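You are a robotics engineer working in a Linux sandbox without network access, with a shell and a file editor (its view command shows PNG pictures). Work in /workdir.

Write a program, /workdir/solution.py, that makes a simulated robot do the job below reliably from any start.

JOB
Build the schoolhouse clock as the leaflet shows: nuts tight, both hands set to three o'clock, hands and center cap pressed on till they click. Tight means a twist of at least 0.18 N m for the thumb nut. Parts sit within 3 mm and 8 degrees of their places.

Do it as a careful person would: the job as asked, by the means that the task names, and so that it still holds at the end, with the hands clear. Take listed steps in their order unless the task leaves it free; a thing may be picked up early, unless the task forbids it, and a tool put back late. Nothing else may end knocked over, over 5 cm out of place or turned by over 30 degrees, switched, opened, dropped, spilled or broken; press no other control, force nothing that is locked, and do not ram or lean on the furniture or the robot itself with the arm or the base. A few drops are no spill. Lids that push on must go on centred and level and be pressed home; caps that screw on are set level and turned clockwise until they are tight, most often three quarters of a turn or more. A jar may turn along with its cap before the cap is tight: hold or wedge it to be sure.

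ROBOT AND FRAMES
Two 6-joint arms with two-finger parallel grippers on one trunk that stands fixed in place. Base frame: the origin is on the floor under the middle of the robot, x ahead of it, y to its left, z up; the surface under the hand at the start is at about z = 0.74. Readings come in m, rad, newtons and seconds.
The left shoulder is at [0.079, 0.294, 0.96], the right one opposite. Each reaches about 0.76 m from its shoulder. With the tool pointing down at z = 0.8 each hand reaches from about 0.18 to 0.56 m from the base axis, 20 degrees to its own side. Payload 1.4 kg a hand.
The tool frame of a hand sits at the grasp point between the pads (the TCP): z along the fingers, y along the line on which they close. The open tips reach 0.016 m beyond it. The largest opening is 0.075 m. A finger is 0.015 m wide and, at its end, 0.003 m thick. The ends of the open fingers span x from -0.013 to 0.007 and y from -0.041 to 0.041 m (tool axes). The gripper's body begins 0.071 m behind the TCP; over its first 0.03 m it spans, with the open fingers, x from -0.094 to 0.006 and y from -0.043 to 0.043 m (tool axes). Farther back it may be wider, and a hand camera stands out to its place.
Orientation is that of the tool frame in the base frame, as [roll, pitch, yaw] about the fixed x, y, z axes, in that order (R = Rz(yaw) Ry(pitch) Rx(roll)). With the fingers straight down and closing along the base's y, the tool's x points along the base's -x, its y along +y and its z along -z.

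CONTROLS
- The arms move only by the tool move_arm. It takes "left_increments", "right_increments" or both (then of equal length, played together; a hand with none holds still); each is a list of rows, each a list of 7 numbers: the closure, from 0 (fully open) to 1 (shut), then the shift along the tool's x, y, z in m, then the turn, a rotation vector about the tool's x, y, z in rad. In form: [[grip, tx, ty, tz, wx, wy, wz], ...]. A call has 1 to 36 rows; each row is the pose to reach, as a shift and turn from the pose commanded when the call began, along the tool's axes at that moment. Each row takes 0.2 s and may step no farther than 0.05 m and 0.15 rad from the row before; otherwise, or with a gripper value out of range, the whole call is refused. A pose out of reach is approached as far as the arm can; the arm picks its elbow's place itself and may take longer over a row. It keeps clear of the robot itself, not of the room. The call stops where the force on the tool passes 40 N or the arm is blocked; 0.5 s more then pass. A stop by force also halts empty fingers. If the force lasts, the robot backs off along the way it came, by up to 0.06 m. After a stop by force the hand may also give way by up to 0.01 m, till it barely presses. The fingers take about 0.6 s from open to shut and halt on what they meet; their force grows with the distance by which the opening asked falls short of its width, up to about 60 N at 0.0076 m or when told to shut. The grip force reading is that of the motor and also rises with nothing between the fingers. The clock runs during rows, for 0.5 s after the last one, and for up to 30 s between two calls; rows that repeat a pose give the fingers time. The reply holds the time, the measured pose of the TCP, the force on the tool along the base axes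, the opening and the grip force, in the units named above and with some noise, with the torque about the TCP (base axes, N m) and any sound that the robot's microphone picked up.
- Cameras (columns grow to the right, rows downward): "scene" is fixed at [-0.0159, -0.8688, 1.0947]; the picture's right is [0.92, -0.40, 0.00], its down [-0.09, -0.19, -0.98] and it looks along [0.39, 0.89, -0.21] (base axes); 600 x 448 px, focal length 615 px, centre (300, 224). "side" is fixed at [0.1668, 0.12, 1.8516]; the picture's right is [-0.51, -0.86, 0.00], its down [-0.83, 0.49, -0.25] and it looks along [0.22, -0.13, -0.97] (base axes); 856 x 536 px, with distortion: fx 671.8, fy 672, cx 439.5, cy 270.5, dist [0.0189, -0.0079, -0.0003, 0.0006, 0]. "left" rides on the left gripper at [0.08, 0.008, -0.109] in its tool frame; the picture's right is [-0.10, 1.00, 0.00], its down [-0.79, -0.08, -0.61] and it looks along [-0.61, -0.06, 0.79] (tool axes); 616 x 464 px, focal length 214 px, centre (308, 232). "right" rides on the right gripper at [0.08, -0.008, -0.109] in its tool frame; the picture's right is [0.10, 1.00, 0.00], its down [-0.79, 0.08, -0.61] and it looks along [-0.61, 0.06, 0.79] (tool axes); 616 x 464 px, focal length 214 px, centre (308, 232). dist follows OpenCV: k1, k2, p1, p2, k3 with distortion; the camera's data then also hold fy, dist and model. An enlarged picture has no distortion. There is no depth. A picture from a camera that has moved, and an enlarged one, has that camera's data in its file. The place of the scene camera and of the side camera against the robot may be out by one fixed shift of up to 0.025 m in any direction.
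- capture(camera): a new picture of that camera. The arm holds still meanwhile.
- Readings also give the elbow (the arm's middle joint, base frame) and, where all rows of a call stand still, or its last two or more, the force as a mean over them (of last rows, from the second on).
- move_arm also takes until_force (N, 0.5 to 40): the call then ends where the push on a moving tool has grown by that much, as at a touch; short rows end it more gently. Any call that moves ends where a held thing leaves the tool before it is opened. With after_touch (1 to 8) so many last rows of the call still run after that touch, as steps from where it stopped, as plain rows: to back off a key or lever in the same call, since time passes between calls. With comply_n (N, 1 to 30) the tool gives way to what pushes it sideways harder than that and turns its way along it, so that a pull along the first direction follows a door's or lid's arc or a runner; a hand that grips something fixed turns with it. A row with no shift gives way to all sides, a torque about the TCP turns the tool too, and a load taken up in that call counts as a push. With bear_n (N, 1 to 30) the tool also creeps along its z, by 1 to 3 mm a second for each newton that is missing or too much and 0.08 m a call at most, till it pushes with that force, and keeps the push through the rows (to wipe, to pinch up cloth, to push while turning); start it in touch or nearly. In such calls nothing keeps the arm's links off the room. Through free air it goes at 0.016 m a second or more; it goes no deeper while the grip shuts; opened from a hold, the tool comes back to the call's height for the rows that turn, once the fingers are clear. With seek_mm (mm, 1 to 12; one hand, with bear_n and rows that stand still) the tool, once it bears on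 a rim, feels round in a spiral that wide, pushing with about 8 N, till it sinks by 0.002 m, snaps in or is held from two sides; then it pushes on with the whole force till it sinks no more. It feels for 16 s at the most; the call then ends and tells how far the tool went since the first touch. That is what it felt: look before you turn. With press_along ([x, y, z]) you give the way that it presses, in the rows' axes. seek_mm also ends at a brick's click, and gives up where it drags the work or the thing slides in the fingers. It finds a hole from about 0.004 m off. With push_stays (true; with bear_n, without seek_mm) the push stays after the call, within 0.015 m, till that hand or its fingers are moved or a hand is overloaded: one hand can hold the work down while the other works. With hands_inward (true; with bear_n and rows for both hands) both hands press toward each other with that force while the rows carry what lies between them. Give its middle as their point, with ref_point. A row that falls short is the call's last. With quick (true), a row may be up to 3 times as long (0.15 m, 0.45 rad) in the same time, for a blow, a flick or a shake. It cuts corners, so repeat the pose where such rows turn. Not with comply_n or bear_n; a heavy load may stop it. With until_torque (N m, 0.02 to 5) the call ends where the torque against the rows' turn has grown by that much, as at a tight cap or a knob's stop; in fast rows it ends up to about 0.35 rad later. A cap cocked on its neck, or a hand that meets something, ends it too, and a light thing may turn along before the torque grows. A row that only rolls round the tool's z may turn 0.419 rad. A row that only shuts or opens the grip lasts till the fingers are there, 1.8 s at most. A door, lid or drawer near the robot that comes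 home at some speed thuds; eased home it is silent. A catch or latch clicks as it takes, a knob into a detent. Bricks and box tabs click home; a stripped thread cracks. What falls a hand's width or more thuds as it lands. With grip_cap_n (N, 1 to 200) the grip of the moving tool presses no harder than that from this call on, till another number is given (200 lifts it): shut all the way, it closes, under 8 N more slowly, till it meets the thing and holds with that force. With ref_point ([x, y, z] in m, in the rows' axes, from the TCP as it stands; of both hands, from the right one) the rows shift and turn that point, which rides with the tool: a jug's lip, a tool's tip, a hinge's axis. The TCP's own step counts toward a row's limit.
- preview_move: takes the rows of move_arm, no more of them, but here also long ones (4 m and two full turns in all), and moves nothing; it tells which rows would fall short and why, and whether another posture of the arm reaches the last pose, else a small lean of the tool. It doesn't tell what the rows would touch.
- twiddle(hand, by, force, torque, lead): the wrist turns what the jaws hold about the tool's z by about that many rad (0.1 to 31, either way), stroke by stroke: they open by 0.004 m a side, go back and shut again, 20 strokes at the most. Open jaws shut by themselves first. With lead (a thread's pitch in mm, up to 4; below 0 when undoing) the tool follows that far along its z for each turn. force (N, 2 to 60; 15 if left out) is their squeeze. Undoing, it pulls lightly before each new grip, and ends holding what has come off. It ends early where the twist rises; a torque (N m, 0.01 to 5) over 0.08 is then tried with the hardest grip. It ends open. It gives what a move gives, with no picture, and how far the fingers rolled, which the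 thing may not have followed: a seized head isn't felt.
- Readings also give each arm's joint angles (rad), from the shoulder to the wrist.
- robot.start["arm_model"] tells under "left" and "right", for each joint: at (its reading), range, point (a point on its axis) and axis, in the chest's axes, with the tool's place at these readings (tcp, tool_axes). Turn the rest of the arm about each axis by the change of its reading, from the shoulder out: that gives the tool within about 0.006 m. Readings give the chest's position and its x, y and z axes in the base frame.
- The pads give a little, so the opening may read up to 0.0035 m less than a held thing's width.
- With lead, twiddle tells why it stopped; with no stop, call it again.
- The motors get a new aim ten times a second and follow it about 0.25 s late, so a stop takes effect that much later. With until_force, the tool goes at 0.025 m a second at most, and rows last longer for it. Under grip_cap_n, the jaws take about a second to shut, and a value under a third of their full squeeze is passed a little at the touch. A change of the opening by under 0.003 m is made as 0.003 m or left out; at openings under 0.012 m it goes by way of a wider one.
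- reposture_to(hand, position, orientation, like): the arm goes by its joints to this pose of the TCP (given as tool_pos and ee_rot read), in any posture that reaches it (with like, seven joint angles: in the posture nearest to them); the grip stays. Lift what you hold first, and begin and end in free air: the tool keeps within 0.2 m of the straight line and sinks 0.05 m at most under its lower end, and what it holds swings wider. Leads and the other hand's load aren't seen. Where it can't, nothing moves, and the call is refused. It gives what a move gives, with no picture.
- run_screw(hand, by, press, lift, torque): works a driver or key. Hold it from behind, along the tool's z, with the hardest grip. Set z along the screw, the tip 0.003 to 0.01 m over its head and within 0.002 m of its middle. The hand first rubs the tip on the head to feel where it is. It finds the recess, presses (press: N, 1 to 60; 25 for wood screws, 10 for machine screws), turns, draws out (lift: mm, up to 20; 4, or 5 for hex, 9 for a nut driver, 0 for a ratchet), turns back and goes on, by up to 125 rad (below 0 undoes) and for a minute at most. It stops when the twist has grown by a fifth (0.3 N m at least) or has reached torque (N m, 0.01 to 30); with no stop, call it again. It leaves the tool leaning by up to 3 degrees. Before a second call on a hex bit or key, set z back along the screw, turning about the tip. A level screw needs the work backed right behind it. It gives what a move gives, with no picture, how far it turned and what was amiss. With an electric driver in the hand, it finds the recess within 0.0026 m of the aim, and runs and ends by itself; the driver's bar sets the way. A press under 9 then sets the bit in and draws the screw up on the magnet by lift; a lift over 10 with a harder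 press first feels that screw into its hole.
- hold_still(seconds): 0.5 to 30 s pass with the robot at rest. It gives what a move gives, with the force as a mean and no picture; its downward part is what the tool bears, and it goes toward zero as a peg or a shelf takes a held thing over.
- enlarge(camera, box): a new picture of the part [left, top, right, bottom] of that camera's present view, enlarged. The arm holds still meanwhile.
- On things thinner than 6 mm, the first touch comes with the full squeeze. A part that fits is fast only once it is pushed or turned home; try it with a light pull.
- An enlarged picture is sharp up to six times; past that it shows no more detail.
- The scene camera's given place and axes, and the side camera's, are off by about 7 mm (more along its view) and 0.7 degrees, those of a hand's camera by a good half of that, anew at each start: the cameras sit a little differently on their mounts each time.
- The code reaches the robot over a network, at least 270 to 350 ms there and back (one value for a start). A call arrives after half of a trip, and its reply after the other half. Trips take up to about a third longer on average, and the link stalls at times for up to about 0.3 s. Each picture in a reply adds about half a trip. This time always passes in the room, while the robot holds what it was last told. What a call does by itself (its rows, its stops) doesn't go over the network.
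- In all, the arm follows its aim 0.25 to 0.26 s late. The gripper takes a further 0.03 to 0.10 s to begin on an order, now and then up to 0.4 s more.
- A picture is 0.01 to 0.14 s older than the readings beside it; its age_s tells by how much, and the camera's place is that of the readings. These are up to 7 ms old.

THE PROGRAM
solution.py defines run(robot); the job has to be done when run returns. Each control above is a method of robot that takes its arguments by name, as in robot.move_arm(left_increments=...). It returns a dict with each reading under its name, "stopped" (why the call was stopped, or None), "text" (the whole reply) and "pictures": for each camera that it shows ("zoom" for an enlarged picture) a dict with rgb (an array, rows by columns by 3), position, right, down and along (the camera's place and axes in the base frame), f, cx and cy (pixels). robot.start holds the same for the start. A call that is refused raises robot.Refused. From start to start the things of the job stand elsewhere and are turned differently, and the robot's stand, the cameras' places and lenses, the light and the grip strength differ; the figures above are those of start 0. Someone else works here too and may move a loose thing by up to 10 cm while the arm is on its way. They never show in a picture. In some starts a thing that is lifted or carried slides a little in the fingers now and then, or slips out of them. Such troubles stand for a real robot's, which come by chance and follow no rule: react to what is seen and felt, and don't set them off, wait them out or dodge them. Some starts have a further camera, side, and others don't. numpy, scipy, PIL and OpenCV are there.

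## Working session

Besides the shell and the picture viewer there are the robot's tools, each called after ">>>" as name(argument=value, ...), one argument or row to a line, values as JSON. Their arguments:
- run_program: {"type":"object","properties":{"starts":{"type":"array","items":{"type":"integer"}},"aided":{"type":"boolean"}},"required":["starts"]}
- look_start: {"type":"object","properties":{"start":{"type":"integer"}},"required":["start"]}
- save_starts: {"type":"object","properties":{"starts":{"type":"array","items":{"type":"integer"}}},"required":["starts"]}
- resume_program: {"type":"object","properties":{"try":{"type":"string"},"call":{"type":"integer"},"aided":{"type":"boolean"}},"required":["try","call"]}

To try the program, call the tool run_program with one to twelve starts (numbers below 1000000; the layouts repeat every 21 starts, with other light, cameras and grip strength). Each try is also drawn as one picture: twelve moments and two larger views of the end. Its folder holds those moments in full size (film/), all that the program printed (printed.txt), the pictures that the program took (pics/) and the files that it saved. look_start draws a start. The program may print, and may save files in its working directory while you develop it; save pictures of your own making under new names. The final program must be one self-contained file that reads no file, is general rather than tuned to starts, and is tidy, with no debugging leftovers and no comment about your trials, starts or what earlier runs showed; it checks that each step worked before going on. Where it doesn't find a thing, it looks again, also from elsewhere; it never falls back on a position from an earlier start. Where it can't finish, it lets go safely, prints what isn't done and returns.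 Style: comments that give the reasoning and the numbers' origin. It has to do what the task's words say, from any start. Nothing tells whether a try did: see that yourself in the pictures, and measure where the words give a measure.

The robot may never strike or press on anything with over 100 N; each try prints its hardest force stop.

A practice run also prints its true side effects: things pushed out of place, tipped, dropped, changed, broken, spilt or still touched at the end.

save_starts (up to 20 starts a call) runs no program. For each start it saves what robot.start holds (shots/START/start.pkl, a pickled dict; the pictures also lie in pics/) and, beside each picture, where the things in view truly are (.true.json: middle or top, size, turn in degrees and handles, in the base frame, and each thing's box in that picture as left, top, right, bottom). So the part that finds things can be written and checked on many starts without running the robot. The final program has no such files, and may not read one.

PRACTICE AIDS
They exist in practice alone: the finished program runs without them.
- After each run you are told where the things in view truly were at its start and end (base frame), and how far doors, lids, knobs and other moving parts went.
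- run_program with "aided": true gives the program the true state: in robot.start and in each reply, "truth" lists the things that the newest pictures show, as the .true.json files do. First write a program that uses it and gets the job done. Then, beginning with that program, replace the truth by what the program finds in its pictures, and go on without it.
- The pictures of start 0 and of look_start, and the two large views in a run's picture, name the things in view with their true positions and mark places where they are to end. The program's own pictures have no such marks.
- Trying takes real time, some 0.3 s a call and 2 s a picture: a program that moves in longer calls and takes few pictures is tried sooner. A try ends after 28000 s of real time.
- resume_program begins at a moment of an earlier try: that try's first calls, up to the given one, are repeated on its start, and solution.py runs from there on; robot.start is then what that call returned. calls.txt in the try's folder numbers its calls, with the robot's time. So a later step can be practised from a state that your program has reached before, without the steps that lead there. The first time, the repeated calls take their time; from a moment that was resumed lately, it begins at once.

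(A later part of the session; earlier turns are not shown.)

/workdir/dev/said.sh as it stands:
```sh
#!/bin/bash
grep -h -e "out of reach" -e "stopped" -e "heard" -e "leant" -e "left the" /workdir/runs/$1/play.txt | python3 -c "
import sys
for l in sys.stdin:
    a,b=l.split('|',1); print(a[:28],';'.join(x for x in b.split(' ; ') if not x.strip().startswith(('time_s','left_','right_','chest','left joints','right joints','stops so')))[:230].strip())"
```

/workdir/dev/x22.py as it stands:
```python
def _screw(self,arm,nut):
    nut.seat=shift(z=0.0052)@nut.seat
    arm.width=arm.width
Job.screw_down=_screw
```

```bash
cd /workdir
sed -n '/PICK minute gear/,/not on the clock/p' runs/040_start54/log.txt | tr -s ' ' | cut -c1-150 | head -70; dev/said.sh 040_start54
```

```text
 175.7 PICK minute gear left 5.5 0
 175.7 go left 3 2 [302.53 110.22 825.95 49.98 172.92 0. ]
 179.8 locate minute gear 0.986 [302.2 109.48 740.64 -0.11 -0.1 12.11] moved [-0.33 -0.74 0.64]
 182.3 locate minute gear 0.975 [302.06 109.46 742.01 -0.32 -0.4 12.48] moved [-0.13 -0.02 1.37]
 185.3 close in [-0.6 0.22 -0.14]
 186.6 grip minute gear 10.7
 188.0 load minute gear 0.973 0.961 10.7 change [ 0.11 -0.27 -0.19 -0.06 -0.01 0.21] in tool [-0.97 -0.11 36.05]
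 188.0 go left 3 1.52 [ 314.31 -34.44 853.9 -114.1 -139.07 -0.2 ]
 192.6 clock 0.883 [314.36 -35.89 742.69 -0.09 0.07 56.04]
 192.6 load minute gear 0.851 0.727 10.7 change [ 1.03 -1.28 -3. -0.02 -0.06 -0.29] in tool [-2.61 -0.3 39.04]
 196.7 at [1.59 1.45] 66 0 push 0 [-2.6, 3.9, -0.5] 
 196.7 clock 0.88 [314.4 -34.47 742.89 -0.05 0.12 56.23]
 196.7 tipped? 0.844 0.895 [-1.11 1.42 3.51 -1. -1.53 0.35]
 196.7 load minute gear 0.844 0.846 10.7 change [-0.06 0.06 0.12 -0.03 -0.04 0.02] in tool [-2.53 -0.31 38.92]
 200.3 at [0.22 0.93] 57.6 0 push 2 [-1.2, 1.8, -0.3] 
 200.3 CAUGHT minute gear 1 [0.22 0.93] in tool [ 0.81 -0.51]
 202.0 at [0.35 0.22] 57.2 0 push 0 [0.6, -0.9, 3.4] 
 203.4 at [0.2 0.21] 57.4 0 push 2 [2.4, -2.0, 4.4] 
 204.8 at [0.49 0.71] 57.1 0 push 2 [-0.6, 3.0, 1.7] 
 206.3 at [0.37 0.69] 57.2 0 push 2 [0.3, -0.4, 3.7] 
 207.8 at [0.4 0.81] 57.1 0 push 2 [0.9, -1.4, 3.7] 
 209.4 at [-0.05 1.32] 57.1 0 push 2 [-1.2, 1.7, 2.9] 
 211.0 at [0.24 0.73] 57.3 0 push 2 [1.9, -1.8, 4.3] 
 212.5 at [0.33 0.81] 57.3 0 push 2 [0.8, 0.2, 2.4] 
 213.9 at [0.72 0.41] 57.5 0 push 2 [0.6, -2.0, 3.8] 
 215.8 at [1.34 1.28] 57.5 0 push 2 [-0.4, -0.3, 4.5] 
 217.4 at [1.57 1.34] 57.5 0 push 2 [1.5, -1.3, 3.7] 
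 219.0 at [0.37 2.38] 57.1 0 push 2 [-0.1, 1.7, 3.0] 
 220.9 at [0.96 1.79] 57.5 0 push 2 [0.2, -0.1, 4.1] 
 222.8 at [1.93 0.57] 57.5 0 push 2 [1.3, -1.8, 5.1] 
 224.6 at [2.87 2.01] 57.1 0 push 2 [-1.2, 0.7, 2.7] 
 224.6 TROUBLE the minute gear does not go down
 229.3 go left 1 2 [ 220. 300. 1000. 0. 180. 0.]
 233.4 go right 1 4.79 [ 314.46 -34.39 853.89 63.33 -168.37 0.1 ]
 238.0 clock 0.944 [315.38 -33.2 740.68 0.11 -0.17 56.83]
 239.8 clock 0.946 [316.16 -33.2 741.35 0.22 -0.27 56.66]
 239.8 FITTED minute gear 0.0738 [-7.75 17.29 -3.49 0. 0.01 1.6 ]
 239.8 go right 3 1.55 [ 300.84 -15.25 831.56 -126.95 110.88 -0.8 ]
 245.2 clock 0.919 [316.2 -34.04 741.56 0.06 -0.09 56.56]
 245.2 FITTED minute gear 0.0826 [-7.68 20.37 2.39 -0. 0.01 25.17]
 245.2 go right 3 1.13 [334.77 -48.64 831.77 8.24 171.77 12.99]
 252.9 clock 0.932 [315.92 -34.83 739.99 0.05 -0.07 56.35]
 252.9 FITTED minute gear 0.0683 [-12.42 13. 0.19 0.01 0.02 -0.04]
 252.9 TROUBLE the minute gear is not on the clock
 226.9 play left n=1 {}  heard: thud
```

```bash
cd /workdir; for r in runs/040*; do echo $(basename $r): $(dev/said.sh $(basename $r) | grep -v snap | cut -c1-110); done; grep -B12 -A32 "sits too high" runs/040_start60/log.txt | tr -s ' ' | cut -c1-130
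```

```text
040_start41:
040_start43:
040_start44:
040_start47: 518.2 play right n=5 {} the right forearm leant on something, up to 6 N 519.5 play right n=2 {} the right forearm leant on something, up to 10 N
040_start48:
040_start49:
040_start54: 226.9 play left n=1 {} heard: thud
040_start57:
040_start58:
040_start59:
040_start60:
040_start61:
 385.7 grip dial 47.2
 387.2 load dial 0.931 0.604 47.2 change [-0.33 0.61 -0.15 -0.02 -0.34 0.01] in tool [ 3.58 0.2 23.27]
 387.2 go left 3 -1.73 [376.77 -50.94 844.58 127.48 115.62 -13.22]
 397.1 load dial 0.937 0.921 47.2 change [-0.11 -0.01 0.18 -0.08 -0.15 0.01] in tool [ 3.62 0.11 23.07]
 400.5 at [-1.28 1.03] 60.7 -2.63e-05 push 0 [-4.5, 4.2, -2.2] 
 402.1 at [-2.37 0.02] 46.7 -0.000427 push 0 [-1.6, 3.3, -1.4] 
 403.8 at [-1. 0.38] 38.7 0.00195 push 0 [0.4, -1.5, -0.8] 
 403.8 load dial 0.952 0.947 47.2 change [-0.01 0.01 0.02 -0.03 -0.07 0.02] in tool [ 3.62 0.11 23.05]
 406.8 at [-1.46 0.13] 24.5 -0.000211 push 2 [-3.1, 4.0, 0.1] 
 406.8 CAUGHT dial 1 [-1.46 0.13] in tool [ 1.11 -0.94]
 408.2 at [-1.35 -1.27] 24.1 -0.00228 push 2 [1.7, -1.7, 2.6] 
 413.0 clock 0.966 [374.53 -51.74 746.46 -0.44 0.16 -50.85]
 413.0 TROUBLE the dial sits too high
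 417.0 go left 1 5.84 [ 210.3 245.14 1000. 31.34 177.25 0. ]
 421.1 go right 1 3.46 [ 374.79 -51.48 843.46 -77.21 -162.43 0.66]
 426.4 clock 0.986 [370.29 -47.52 741.41 0.09 0.21 -50.56]
 428.2 clock 0.99 [370.71 -47.54 742.09 0.1 0.15 -50.57]
 431.6 close in [-1.24 -1.02 1.17]
 433.4 grip dial 48.8
 433.4 load dial 0.956 0.262 48.8 change [ 0.7 0.09 -1.83 -0.11 0.03 -0.14] in tool [-0.67 0.1 25. ]
 435.8 at [-0.14 -0.54] 24.7 -0.000395 push 0 [-1.7, -1.9, -0.3] 
 437.6 at [0.35 0.39] 24.7 -0.000345 push 0 [1.1, 0.4, -0.7] 
 439.4 at [-0.01 -0.35] 24.3 -0.000135 push 0 [-1.4, -0.4, 0.1] 
 440.9 at [ 0.65 -0.6 ] 23.5 -0.000382 push 2 [-1.2, -0.3, 2.0] 
 445.6 clock 0.987 [371.56 -47.53 742.11 0.18 0.11 -50.49]
 445.6 ===== 4 calls 278 cpu 12.9
 445.6 NUT 0.656 37.7
 445.6 PLAN nut pick 2.8e-06 seat 0 direct 2.8e-06 staged inf
 445.6 PICK nut right 0 0
 445.6 go right 3 2 [ 329.96 -442.32 791.11 43.99 174.54 0. ]
 451.8 locate nut 0.758 [ 329.06 -442.75 740.63 0.02 0.01 -32.23] moved [-0.91 -0.43 -0.48]
 454.2 locate nut 0.809 [ 328.59 -442.98 740.98 -0. 0.02 -31.12] moved [-0.46 -0.23 0.35]
 456.6 close in [0.63 0.44 0.37]
 457.8 grip nut 24.4
 459.2 tipped? 0.804 0.796 [-0.22 0.1 0.16 0.65 1.17 2.02]
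 459.2 load nut 0.804 0.796 24.4 change [ 0.06 0.1 -0.17 0.01 0.02 0.48] in tool [ 0.28 0.1 19.54]
 459.2 go right 1 2 [ 220. -300. 1000. 0. 180. 0.]
 463.1 go left 1 2 [415.85 -2.03 808.35 3.22 161.95 -72.88]
 467.3 clock 0.922 [374.34 -54.89 743.17 -0.05 0.03 -50.16]
 469.3 clock 0.923 [374.62 -54.5 743.6 -0.03 0.05 -50.09]
 472.7 HOLD [ 3.91 5.55 0.53 -0.92 0.8 -0.65] [1.8, -0.2, 17.3]
 472.7 go right 3 2 [ 367.25 -135.22 812.98 165.87 -69.63 -0.13]
 480.0 clock 0.976 [369.29 -45.05 742.1 0.23 0.77 -50.4 ]
 480.0 tipped? 0.786 0.786 [-0.29 0.05 0.31 0.28 1.34 -1.95]
 480.0 load nut 0.786 0.786 24.4 change [ 0.06 0.09 -0.13 -0. 0.01 -1.51] in tool [ 0.29 0.09 19.5 ]
```

```bash
cd /workdir; wc -l src/*.py; ls runs | tail -20
```

```text
   132 src/a_base.py
   105 src/b_models.py
   250 src/c_vision.py
   242 src/d_arm.py
   136 src/e_sight.py
   146 src/f_room.py
   326 src/g_bench.py
   329 src/h_plan.py
   549 src/i_moves.py
   109 src/j_job.py
  2324 total
038_start27
038_start28
038_start38
038_start39
039_start23
039_start26
039_start28
039_start40
040_start41
040_start43
040_start44
040_start47
040_start48
040_start49
040_start54
040_start57
040_start58
040_start59
040_start60
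040_start61
```

```bash
cd /workdir; cat src/i_moves.py
```

```text
# -------------------------------------------------------------- manoeuvres

class Fitting:
    """Brings what a hand holds down onto its pin or stud.  Heights are in mm.

    Every move leaves the joints somewhere in their slack, about 0.6 mm from
    where they should be, but the readings tell where.  So the part is tapped
    on lightly, again and again, wherever the hole is most likely to be.
    """

    GRID = (np.indices((61, 61)).transpose(1, 2, 0) - 30) * 0.1

    def __init__(self, bench, arm, part, place, turn):
        self.bench, self.arm, self.part = bench, arm, part
        self.place, self.turn = np.array(place, float), turn
        self.hover, self.entry, self.final = SEATS[part.name][2:]
        self.wanted = np.zeros(2)          # where to land, from place
        self.lead = np.zeros(3)            # x, y and turn added to the aim
        square = (self.GRID ** 2).sum(2)
        self.odds = np.exp(-square / (2 * 0.6 ** 2)) + 0.05 * np.exp(-square / (2 * 1.5 ** 2))
        self.taps, self.snaps = 0, arm.snaps

    def goal(self, height, turn=0.0):
        spot = np.r_[self.place + self.wanted + self.lead[:2], height] * MM
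        return self.arm.tool_for(self.bench.back.pose @ shift(*spot)
                                 @ spin(self.turn + self.lead[2] + turn))

    def where(self):
        """The part's offset from its place, its height, and its turn from the right one."""
        T = inv(self.bench.back.pose) @ self.arm.tool @ self.arm.held
        turn = 0 if SEATS[self.part.name][1] is None else wrap(yaw_of(T) - self.turn)
        return T[:2, 3] / MM - self.place, T[2, 3] / MM, turn

    @property
    def height(self):
        return self.where()[1]

    def move(self, heights, push=0.0, turns=0.0):
        self.arm.follow([self.goal(*row) for row in np.broadcast(heights, turns)], push=push)
        log("   at", *self.where(), "push", np.max(push), self.arm.reply[self.arm.side + "_ft_force"], said(self.arm.reply))  #dev

    def correct(self):
        """Most of a miss is chance, so only a part of it is made up for."""
        offset, _, turn = self.where()
        self.lead -= 0.35 * np.r_[offset - self.wanted, turn]

    def review(self, search=0.0):
        if self.part.name != "dial":       # which hides the back
            self.bench.see_clock(self.arm, search)
        if self.arm.load:
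            self.bench.see_load(self.arm)

    def descend(self, height):
        """Go down in stages; False if something is in the way."""
        while self.height > height + 2.5:
            low = max(self.height - 12, height)
            self.move(np.linspace(self.height, low, 4)[1:])
            if self.height > low + 4.5:
                return False
            self.correct()
            if low == height:
                break
        return True

    def tap(self):
        """Lift a little and land with about 3 N."""
        level = self.entry if self.descend(self.entry + 5) else self.height
        if self.taps % 4 == 0:
            self.review()
        self.taps += 1
        self.move(level + np.array([5, 5, 3, 1.5, 0, -1.5, -3]), (0, 0, 0, 0, 0, 1, 2))
        return self.where()[0]

    def rule_out(self, offset, catch):
        """The hole is hardly within catch (mm) of this offset; aim where it now may be."""
        self.odds *= 1 - 0.85 * (norm(self.GRID - offset, axis=2) < catch)
        self.wanted = self.GRID[least(-ndimage.gaussian_filter(self.odds, 5))]

    def find_hole(self):
        # Press fits have next to no lead-in; bores that turn have a millimetre.
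        catch = 0.4 if self.part.name in PRESSED else 0.8
        for _ in range(45):
            offset = self.tap()
            if self.height < self.entry - 2:
                log("CAUGHT", self.part.name, self.taps, offset, "in tool", (inv(self.arm.tool) @ self.bench.back.pose)[:2, :2] @ offset)  #dev
                self.wanted = offset
                return
            self.correct()
            self.rule_out(offset, catch)
        raise Trouble(f"the {self.part.name} does not find its place")

    def land(self, within):
        """Tap till the landing is this close (mm) to where it should be."""
        for k in range(12):
            offset = self.tap()
            if norm(offset - self.wanted) < within * (1 + 0.1 * k):
                break
            self.correct()
        return offset

    def slide_home(self):
        """Lower a gear or the dial, and wiggle it where teeth meet end on or it jams."""
        self.descend(self.final + 4)
        pitch = 0.2 if LOOKS[self.part.name][2] else 0.02
        for turn in (0, 0.5, 1, 1.5, 0.5, -0.5, -1, -1.5, 0, 1, 2, 0, -2, 0):
            self.move([max(self.height - 4, self.final - 1)] * 2, 2, turn * pitch)
            if self.height < self.final + 1.8:
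                return
        raise Trouble(f"the {self.part.name} does not go down")

    def press(self):
        """Push harder and harder till the click, but not till the fingers slide (25 N)."""
        level = max(self.height, self.final)
        for push in np.arange(4, 20, 1.5):
            self.move([level], push)
            # The arm gives 0.14 mm to the newton more than its motors tell.
            if self.arm.snaps > self.snaps or self.height + 0.14 * push < self.final - 1.5:
                break


class Builder(Planner):

    axle = np.zeros(2)

    # Handling loose parts

    def close_in(self, arm, T, within=0.002):
        """Go the last bit to T, to within a finger's tolerance."""
        for _ in range(3):
            arm.settle(T, 0.006)
            miss = (arm.tool - T)[:3, 3]
            log("   close in", miss * 1e3)  #dev
            if norm(miss) < within:
                break
        if miss[2] > 0.004 or norm(miss) > 0.007:
            raise Trouble("something is in the fingers' way")

    def grip(self, arm, part, T, H):
        """Take hold of the part, whose pose is T, with the grasp H."""
        self.close_in(arm, T @ H)
        arm.grasp, arm.held = H, inv(arm.tool) @ T
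        arm.held[1, 3] = 0                 # the fingers centre it
        arm.set_fingers(0)
        log("grip", part.name, arm.width * 1e3)  #dev
        if not arm.holds(part):
            raise Trouble(f"the fingers missed the {part.name}")

    def pick(self, arm, part, yaw, tilt):
        log("PICK", part.name, arm.side, yaw, tilt)  #dev
        H, planned, room = grasp(part.name, yaw, tilt), yaw_of(part.pose), headroom(part.name)

        def phase():
            """A round part is taken as planned, whichever way its teeth stand."""
            return spin(part.name in ROUND and planned - yaw_of(part.pose))

        self.shunned.append((arm, part.pose @ H))
        self.rest(arm.partner)
        self.go(arm, shift(z=room + 0.01) @ part.pose @ H, opening_for(part.name))
        self.watch(arm)
        self.locate(arm, part, 0.012)
        arm.settle(shift(z=room) @ part.pose @ phase() @ H)
        self.locate(arm, part, 0.004)
        self.grip(arm, part, part.pose, phase() @ H)
        arm.grasp, arm.load, part.origin, part.pose = H, part, on_table(part.pose @ phase()), None
        arm.rise(0.022)
        self.see_load(arm)

    def let_go(self, arm, rise, wider=0.012):
        arm.ease()
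        arm.set_fingers(arm.width + wider)
        arm.load = None
        arm.rise(rise)

    def put(self, arm, T):
        log("PUT", arm.load.name, mm(T))  #dev
        part = arm.load
        self.go(arm, arm.tool_for(shift(z=0.025) @ T))
        self.watch(arm)
        arm.settle(arm.tool_for(shift(z=0.025) @ T))
        self.see_load(arm)
        arm.follow([arm.tool_for(shift(z=z * MM) @ T) for z in (18, 12, 7, 4, 2, 0, -2, -3)])
        part.pose = on_table(arm.tool @ arm.held)
        self.let_go(arm, headroom(part.name) + 0.003)
        self.locate(arm, part, 0.008)

    def carry(self, part, arm, yaw, tilt, T):
        self.pick(arm, part, yaw, tilt)
        self.put(arm, T)

    def drag(self, part, arm, opening, T, way):
        """Draw a part over the table, with a fingertip on it at tool pose T."""
        log("DRAG", part.name, arm.side, opening, arm.joints(T), way * 1e3)  #dev
        self.shunned.append((arm, T))
        T = shift(*-part.pose[:3, 3]) @ T
        # The finger grips little better than the table, so it has to outweigh the part well.
        push = 8 if part.name in LARGE else 2

        def tool(*offset):
            return shift(*part.pose[:3, 3] + offset) @ T

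        self.rest(arm.partner)
        self.go(arm, tool(0, 0, 0.03), opening)
        self.watch(arm)
        self.locate(arm, part, 0.012)
        arm.settle(tool(0, 0, 0.018))
        self.locate(arm, part, 0.004)
        self.close_in(arm, tool(0, 0, 0.01))
        arm.follow([tool(0, 0, z * MM) for z in (7, 4, 2, 0, 0, 0)], push=push * np.array([0, 0, 0, 0, 0.5, 1]))
        log("   touch", mm(inv(tool(0, 0, 0)) @ arm.tool), (arm.tool - tool(0, 0, 0))[:3, 3] * 1e3, arm.reply[arm.side + "_ft_force"])  #dev
        snap("touch", arm.look(corners(part.shape, part.pose), 3), (part.shape, part.pose))  #dev
        start = arm.tool
        arm.follow(between(tool(0, 0, 0), tool(*way), 0.005), push=push)
        log("   dragged", (arm.tool - start)[:3, 3] * 1e3, arm.reply[arm.side + "_ft_force"], said(arm.reply))  #dev
        part.pose = on_table(shift(*(arm.tool - start)[:3, 3]) @ part.pose)
        snap("dragged", arm.look(corners(part.shape, part.pose), 3), (part.shape, part.pose))  #dev
        arm.ease()
        arm.rise(0.03)
        # It may have turned, or stayed behind.
        part.pose = None
        self.spot(arm, [part], 0.66)
        self.search()

    def prepare(self, part, seats):
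        """Set the part down elsewhere, if need be, till one grasp takes it to its seat.

        Gives that grasp's arm, yaw and tilt, and the turn it will have on the seat.
        """
        before = np.inf
        for left in range(6, -1, -1):
            picks = self.pick_efforts(part)
            direct = chain(picks, seats)[:, :, :None if part.name in ROUND else 1]
            staged, move = np.inf, None
            if left and direct.min() > STAGING + 0.6:
                staged, move = self.plan_staging(part, picks, seats)
            if staged > before - 0.1:      # the last move has led no further
                staged = np.inf
            log("PLAN", part.name, "pick", picks.min(), "seat", seats.min(), "direct", direct.min(), "staged", staged)  #dev
            awkward = picks.min() > AWKWARD or not np.isfinite(min(staged, direct.min()))
            drag = left and awkward and np.isfinite(seats.min()) and self.plan_drag(part)
            if drag:
                self.drag(part, *drag)
            elif staged < direct.min():
                before = staged
                self.carry(part, *move)
            elif np.isfinite(direct.min()):
                a, yaw, turn, tilt = least(direct)
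                return self.arms[a], YAWS[yaw], TILTS[tilt], YAWS[turn]
            else:
                break
        raise Trouble(f"the {part.name} cannot be reached")

    # Placing the clock

    def set_up(self):
        """Clear the station and put the back there, turned as suits the dial."""
        # What lies beyond a grasp is drawn in now; later the clock may be in the way of that.
        bare = self.obstacles(self.parts, resting=True)
        for part in self.parts * 3:
            drag = self.pick_efforts(part, bare).min() > AWKWARD and self.plan_drag(part)
            if drag:
                self.drag(part, *drag)
        self.station = self.plan_station()
        clock = pose(self.back.pose[:3, :3], np.r_[self.station, TABLE])
        for part in self.parts[2:]:
            if self.in_the_way(part, self.station):
                seats = self.seat_efforts(part.name, clock, obstacles=bare)
                _, move = self.plan_staging(part, self.pick_efforts(part), seats)
                if move is None:
                    raise Trouble(f"the {part.name} cannot be moved out of the way")
                self.carry(part, *move)
        there = self.efforts("back", clock, self.obstacles([self.back], resting=True),
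                             headroom("back") + 0.01)
        onward = chain(self.pick_efforts(self.dial), self.seat_efforts("dial", clock, obstacles=bare))
        total = (chain(self.pick_efforts(self.back), there)
                 + (np.minimum(onward.min((0, 1, 3)), 10) + 0.05 * np.abs(wrap(YAWS)))[:, None])
        log("BACK", total.min())  #dev
        if not np.isfinite(total.min()):
            raise Trouble("the back cannot be reached")
        a, yaw, turn, tilt = least(total)
        self.carry(self.back, self.arms[a], YAWS[yaw], TILTS[tilt], clock @ spin(YAWS[turn]))

    def slide_clock(self, clock):
        """Turn and shift the clock on the table, by the dial's ring."""
        log("SLIDE", mm(clock))  #dev
        seat = self.dial.seat
        obstacles = self.obstacles([p for p in self.parts if p is self.back or p.seat is not None],
                                   resting=True)
        total = sum(self.efforts("dial", on_table(T) @ seat, obstacles, 0.045) + TILTS
                    for T in (self.back.pose, clock))
        if not np.isfinite(total.min()):
            raise Trouble("the clock cannot be reached")
        a, yaw, tilt = least(total)
        arm, H = self.arms[a], grasp("dial", YAWS[yaw], TILTS[tilt])
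        self.come_over(arm, seat @ H, 0.045, opening_for("dial"))
        self.grip(arm, self.dial, self.back.pose @ seat, H)
        start, tool = self.back.pose, arm.tool
        # Of the two ways round, take the one that the wrist can go.
        a, b = arm.joints(tool), arm.joints(clock @ seat @ H)
        rough = (b - a)[[0, 5]].sum()
        angle = rough + wrap(yaw_of(clock) - yaw_of(start) - rough)
        way_there = np.r_[(clock - start)[:2, 3], 0]
        steps = 3 + int(max(abs(angle) / 0.1, norm(way_there) / 0.008))
        poses = [pose(about(2, t * angle) @ start[:3, :3], start[:3, 3] + t * way_there)
                 for t in np.linspace(0, 1, steps)]
        arm.follow([T @ inv(start) @ tool for T in poses])
        self.back.pose = on_table(arm.tool @ inv(tool) @ start)
        self.let_go(arm, 0.045)
        self.see_clock(arm)

    def come_over(self, arm, T, rise, opening):
        """Bring the empty hand to rest above the tool pose T of the clock's frame."""
        self.rest(arm.partner)
        self.go(arm, shift(z=rise) @ self.back.pose @ T, opening)
        self.see_clock(arm)
        arm.settle(shift(z=rise) @ self.back.pose @ T)
        self.see_clock(arm, 0)

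    # Fitting

    def approach(self, fitting):
        arm = fitting.arm
        self.go(arm, fitting.goal(fitting.hover))
        fitting.review(0.015)
        arm.settle(fitting.goal(fitting.hover))

    def see_axle(self, arm):
        """Where (mm) the gears' tubes stand against the dial, which has play on its studs."""
        view = arm.look(corners(AXLE, self.back.pose), 1.6)
        T, _ = match(view, AXLE, self.back.pose, 0.004)
        T, share = fit(view, AXLE, T, (0.002, 0.002) + (1e-4,) * 4, (12, 8, 4, 3))
        snap("axle", view, (AXLE, T))  #dev
        offset = (inv(self.back.pose) @ T)[:2, 3] / MM
        log("AXLE", share, offset)  #dev
        return offset if share > 0.5 and norm(offset) < 2 else np.zeros(2)

    def bring(self, part):
        """Fetch a gear, the dial, a hand or the cap, and get it started on its pin or studs."""
        place, turn, _, _, final = SEATS[part.name]
        arm, yaw, tilt, more = self.prepare(part, self.seat_efforts(part.name, self.back.pose))
        turn = (turn or 0) + more
        if part.name in ("dial", "hour hand"):
            # These hide what they go on, so the hand looks first, from where it will be.
            T = shift(z=final * MM) @ grasp(part.name, yaw, tilt)
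            self.come_over(arm, T, 0.042, opening_for(part.name))
        if part.name == "hour hand":
            self.axle = self.see_axle(arm)
        if part.name in PRESSED:
            place = self.axle
        self.pick(arm, part, yaw, tilt)
        fitting = Fitting(self, arm, part, place, turn)
        if part.name == "double gear":     # its wheel only just clears the minute gear's tube
            fitting.wanted = np.array([4.0, 0])
        self.approach(fitting)
        fitting.descend(fitting.entry + 6)
        fitting.wanted = np.zeros(2)
        fitting.find_hole()
        part.seat = shift(*np.r_[place, final] * MM) @ spin(turn)
        return fitting

    def visit(self, part):
        """Bring a hand over a part that is on the clock; gives the arm and a grasp."""
        efforts = self.seat_efforts(part.name, self.back.pose) + self.graspable(part.name)
        if not np.isfinite(efforts.min()):
            raise Trouble(f"the {part.name} cannot be reached on the clock")
        a, yaw, tilt = least(efforts)
        arm, H = self.arms[a], grasp(part.name, YAWS[yaw], TILTS[tilt])
        _, turn, hover, _, final = SEATS[part.name]
        self.come_over(arm, pose(about(2, turn or 0), part.seat[:3, 3]) @ H, (hover - final) * MM,
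                       opening_for(part.name))
        return arm, H

    def take_again(self, part):
        """Grip a part that is on its pin, but too high or turned wrong."""
        arm, H = self.visit(part)
        turn = SEATS[part.name][1]
        T = part.seat @ self.see_fitted(arm, part)
        self.grip(arm, part, self.back.pose @ (pose(p=T[:3, 3]) if turn is None else T), H)
        arm.load = part
        fitting = Fitting(self, arm, part, part.seat[:2, 3] / MM, turn or 0)
        fitting.review()
        for _ in range(3):
            _, height, wrong = fitting.where()
            fitting.move(height, 0, np.linspace(wrong, 0, 4))
        return fitting

    def fit_part(self, part):
        """Put a gear, the dial, a hand or the cap on, and see that it sits."""
        fitting = self.bring(part) if part.seat is None else self.take_again(part)
        arm, snaps = fitting.arm, fitting.snaps
        if part.name not in PRESSED:
            fitting.slide_home()
        elif not part.fast:
            fitting.descend(fitting.final + 3)
            fitting.press()
        if part.name in ROUND:
            part.seat = pose(p=part.seat[:3, 3]) @ spin(
                yaw_of(inv(self.back.pose) @ arm.tool @ arm.held))
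        part.fast |= arm.snaps > snaps
        self.let_go(arm, (fitting.hover - fitting.final) * MM, 0.008)
        if part.name in PRESSED and not part.fast:
            self.tamp(arm, part)
        self.inspect(arm, part)

    def tamp(self, arm, part):
        """Press a hub home with the fingertips on its rim, where they cannot slide down."""
        arm.set_fingers(PRESSED[part.name])
        self.see_clock(arm)
        rim = self.back.pose @ part.seat @ self.see_fitted(arm, part)
        rim = apply(rim, (0, 0, corners(part.shape, np.eye(4))[:, 2].max() + TIP_Z))
        T, snaps = pose(tool_axes(yaw_of(arm.tool @ DOWN)), rim), arm.snaps
        self.close_in(arm, shift(z=0.005) @ T, 0.001)
        # The arm stops at 40 N as read, of which its friction may be 5.
        for push in np.arange(5, 36, 2.5):
            arm.follow([T, T], push=push)
            log("   tamp", push, mm(inv(T) @ arm.tool), arm.reply[arm.side + "_ft_force"], said(arm.reply))  #dev
            part.fast = arm.snaps > snaps
            if part.fast:
                break
        arm.ease()
        arm.rise(0.03)
        if not part.fast:
            raise Trouble(f"the {part.name} does not click")
        arm.set_fingers(opening_for(part.name))

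    def see_fitted(self, arm, part):
        """A fitted part's pose against its seat; one that is not there has to be sought."""
        if part is self.dial:              # the clock's pose has just been taken from it
            return shift(z=self.back.pose[2, 3] - TABLE)
        for turn in (0.9, -1.8, 0):
            seat = self.back.pose @ part.seat
            T, share = self.measure(arm.look(corners(part.shape, seat), 1.7), part, seat, 0.006,
                                    (0.0005, 0.0005, 0.004, 0.002, 0.002, 0.2))
            log("FITTED", part.name, share, mm(inv(seat) @ T))  #dev
            if share > 0.35:
                return inv(seat) @ T
            if turn:
                self.go(arm, lookout(arm, seat[:3, 3], np.sign(turn) * 0.9, 0.2, 0.08))
                self.see_clock(arm)
        part.seat, part.fast = None, False
        raise Trouble(f"the {part.name} is not on the clock")

    def inspect(self, arm, part):
        """The task allows 3 mm and 8 degrees; half of that angle is left for backlash."""
        self.see_clock(arm)
        T = self.see_fitted(arm, part)
        if T[2, 3] > (0.006 if part is self.dial else 0.003):
            raise Trouble(f"the {part.name} sits too high")
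        if part.name.endswith("hand") and abs(yaw_of(T)) > 4 * DEG:
            raise Trouble(f"the {part.name} does not point to three o'clock")
        part.done = True

    def hold_down(self, arm, T):
        """Press on the dial at T (clock frame); else the clock would turn along with a nut."""
        self.shunned.append((arm, self.back.pose @ T))
        self.come_over(arm, T, 0.025, 0)
        T = self.back.pose @ T
        arm.follow([shift(z=z * MM) @ T for z in (18, 12, 7, 3, 0, 0, 0, 0)],
                   push=(0, 0, 0, 0, 2, 7, 13, HOLD_PUSH))
        log("HOLD", mm(inv(T) @ arm.tool), arm.reply[arm.side + "_ft_force"])  #dev

    def fit_nut(self):
        """Screw the handiest nut onto the handiest free stud, or go on with a loose one."""
        nuts = [part for part in self.parts if part.name == "nut"]
        taken = {tuple(np.round(nut.seat[:2, 3] / MM, 1)): nut
                 for nut in nuts if nut.seat is not None}
        posts = ([post for post in taken if not taken[post].done]
                 or [post for post in POSTS if post not in taken])
        plan = self.plan_nut(posts, [0])
        log("NUT", plan[0], getattr(self, "best_gap", 0) * 1e3)  #dev
        if plan[0] > STAGING + 0.6:
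            turned = self.plan_nut(posts, wrap(YAWS[1:]))
            log("NUT turned", turned[0], self.best_gap * 1e3)  #dev
            if turned[0] < plan[0]:
                self.slide_clock(turned[1])
                plan = self.plan_nut(posts, [0])
        if not np.isfinite(plan[0]):
            raise Trouble("no stud can be reached")
        _, clock, post, arm, hold = plan
        hold, nut = inv(clock) @ hold, taken.get(post)
        stud = apply(clock, np.r_[post, STUD_TOP] * MM)
        if nut is None:
            seats = np.full((2, 24, len(TILTS)), np.inf)
            seats[self.arms.index(arm), :, 0] = 0
            nut = min((nut for nut in nuts if nut.seat is None),
                      key=lambda nut: chain(self.pick_efforts(nut), seats).min())
            _, yaw, _, _ = self.prepare(nut, seats)
            self.pick(arm, nut, yaw, 0)
            self.hold_down(arm.partner, hold)
            turn = arm.azimuth(stud) + arm.flaws[5] + STROKE - yaw - yaw_of(clock)
            self.start_nut(Fitting(self, arm, nut, post, turn))
        else:
            self.hold_down(arm.partner, hold)
            self.go(arm, stroke_poses(arm, stud + (0, 0, 0.02), 0), NUT_OPENING)
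            self.see_clock(arm)
            arm.glide(stroke_poses(arm, apply(self.back.pose, nut.seat[:3, 3] + (0, 0, 0.006)), 0))
        self.screw_down(arm, nut)
        self.let_go(arm, 0.03)
        arm.partner.ease()
        self.inspect(arm, nut)
        self.rest(arm)
        arm.partner.rise(0.03)

    def start_nut(self, fitting):
        """Turn the nut on the stud's end till a light pull no longer lifts it."""
        arm, turns = fitting.arm, np.linspace(0, -2 * STROKE, 28)
        self.approach(fitting)
        for _ in range(6):
            offset = fitting.land(0.6)
            fitting.move(fitting.entry - 2, 1.5, turns)
            low = fitting.height
            fitting.move(low + np.array([1, 4, 7]), 0, turns[-1])
            log("STARTED?", offset, low, fitting.height)  #dev
            if fitting.height < low + 3.5:
                fitting.part.seat = shift(*np.r_[fitting.place, fitting.final] * MM)
                fitting.part.strokes = 1
                fitting.move([low], 0, turns[-1])
                arm.load = None
                return
            fitting.move(fitting.entry + 7, 0, turns[::-1])
            fitting.rule_out(offset, 0.8)
        raise Trouble("the nut does not take the thread")

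    def screw_down(self, arm, nut):
        """Turn the nut, stroke by stroke, till it is tight."""
        twists = [0]
        for stroke in range(16):           # it takes six turns, or eleven strokes
            arm.play([arm.reading], NUT_OPENING)
            # With the tips 4 mm over its seat, the fingers have the nut at any height.
            tips = apply(self.back.pose, nut.seat[:3, 3] + (0, 0, 0.004))
            arm.follow(stroke_poses(arm, tips + (0, 0, 0.002),
                                    np.linspace(arm.joints(arm.reading)[5], STROKE, 13)), quick=True)
            self.see_clock(arm, 0)
            T = pose(p=apply(self.back.pose, nut.seat[:3, 3]))
            self.grip(arm, nut, T, inv(T) @ stroke_poses(arm, T[:3, 3] + (0, 0, 0.004), STROKE))
            poses = [arm.tool @ arm.held @ spin(turn) @ inv(arm.held)
                     for turn in np.linspace(0, -2 * STROKE, 28)[1:]]
            while poses:
                # Once the nut is down, the twist grows by 0.02 N m with each row.
                rows = 3 if twists[-1] > 0.09 else 9 if nut.strokes > 5 else 27
                arm.follow(poses[:rows])
                poses = poses[rows:]
                twists.append(arm.reply[arm.side + "_wrist_torque"][2])
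                log("   twist", stroke, len(poses), twists[-1], "lag", (arm.joints(arm.reading) - arm.joints(arm.aim))[5] * 1e3, arm.reply[arm.side + "_ft_force"], said(arm.reply))  #dev
                if np.mean(twists[-2:]) > TIGHT or np.mean(twists[-8:]) > 0.8 * TIGHT:
                    return
            nut.strokes += 1
        raise Trouble("the nut does not get tight")
```

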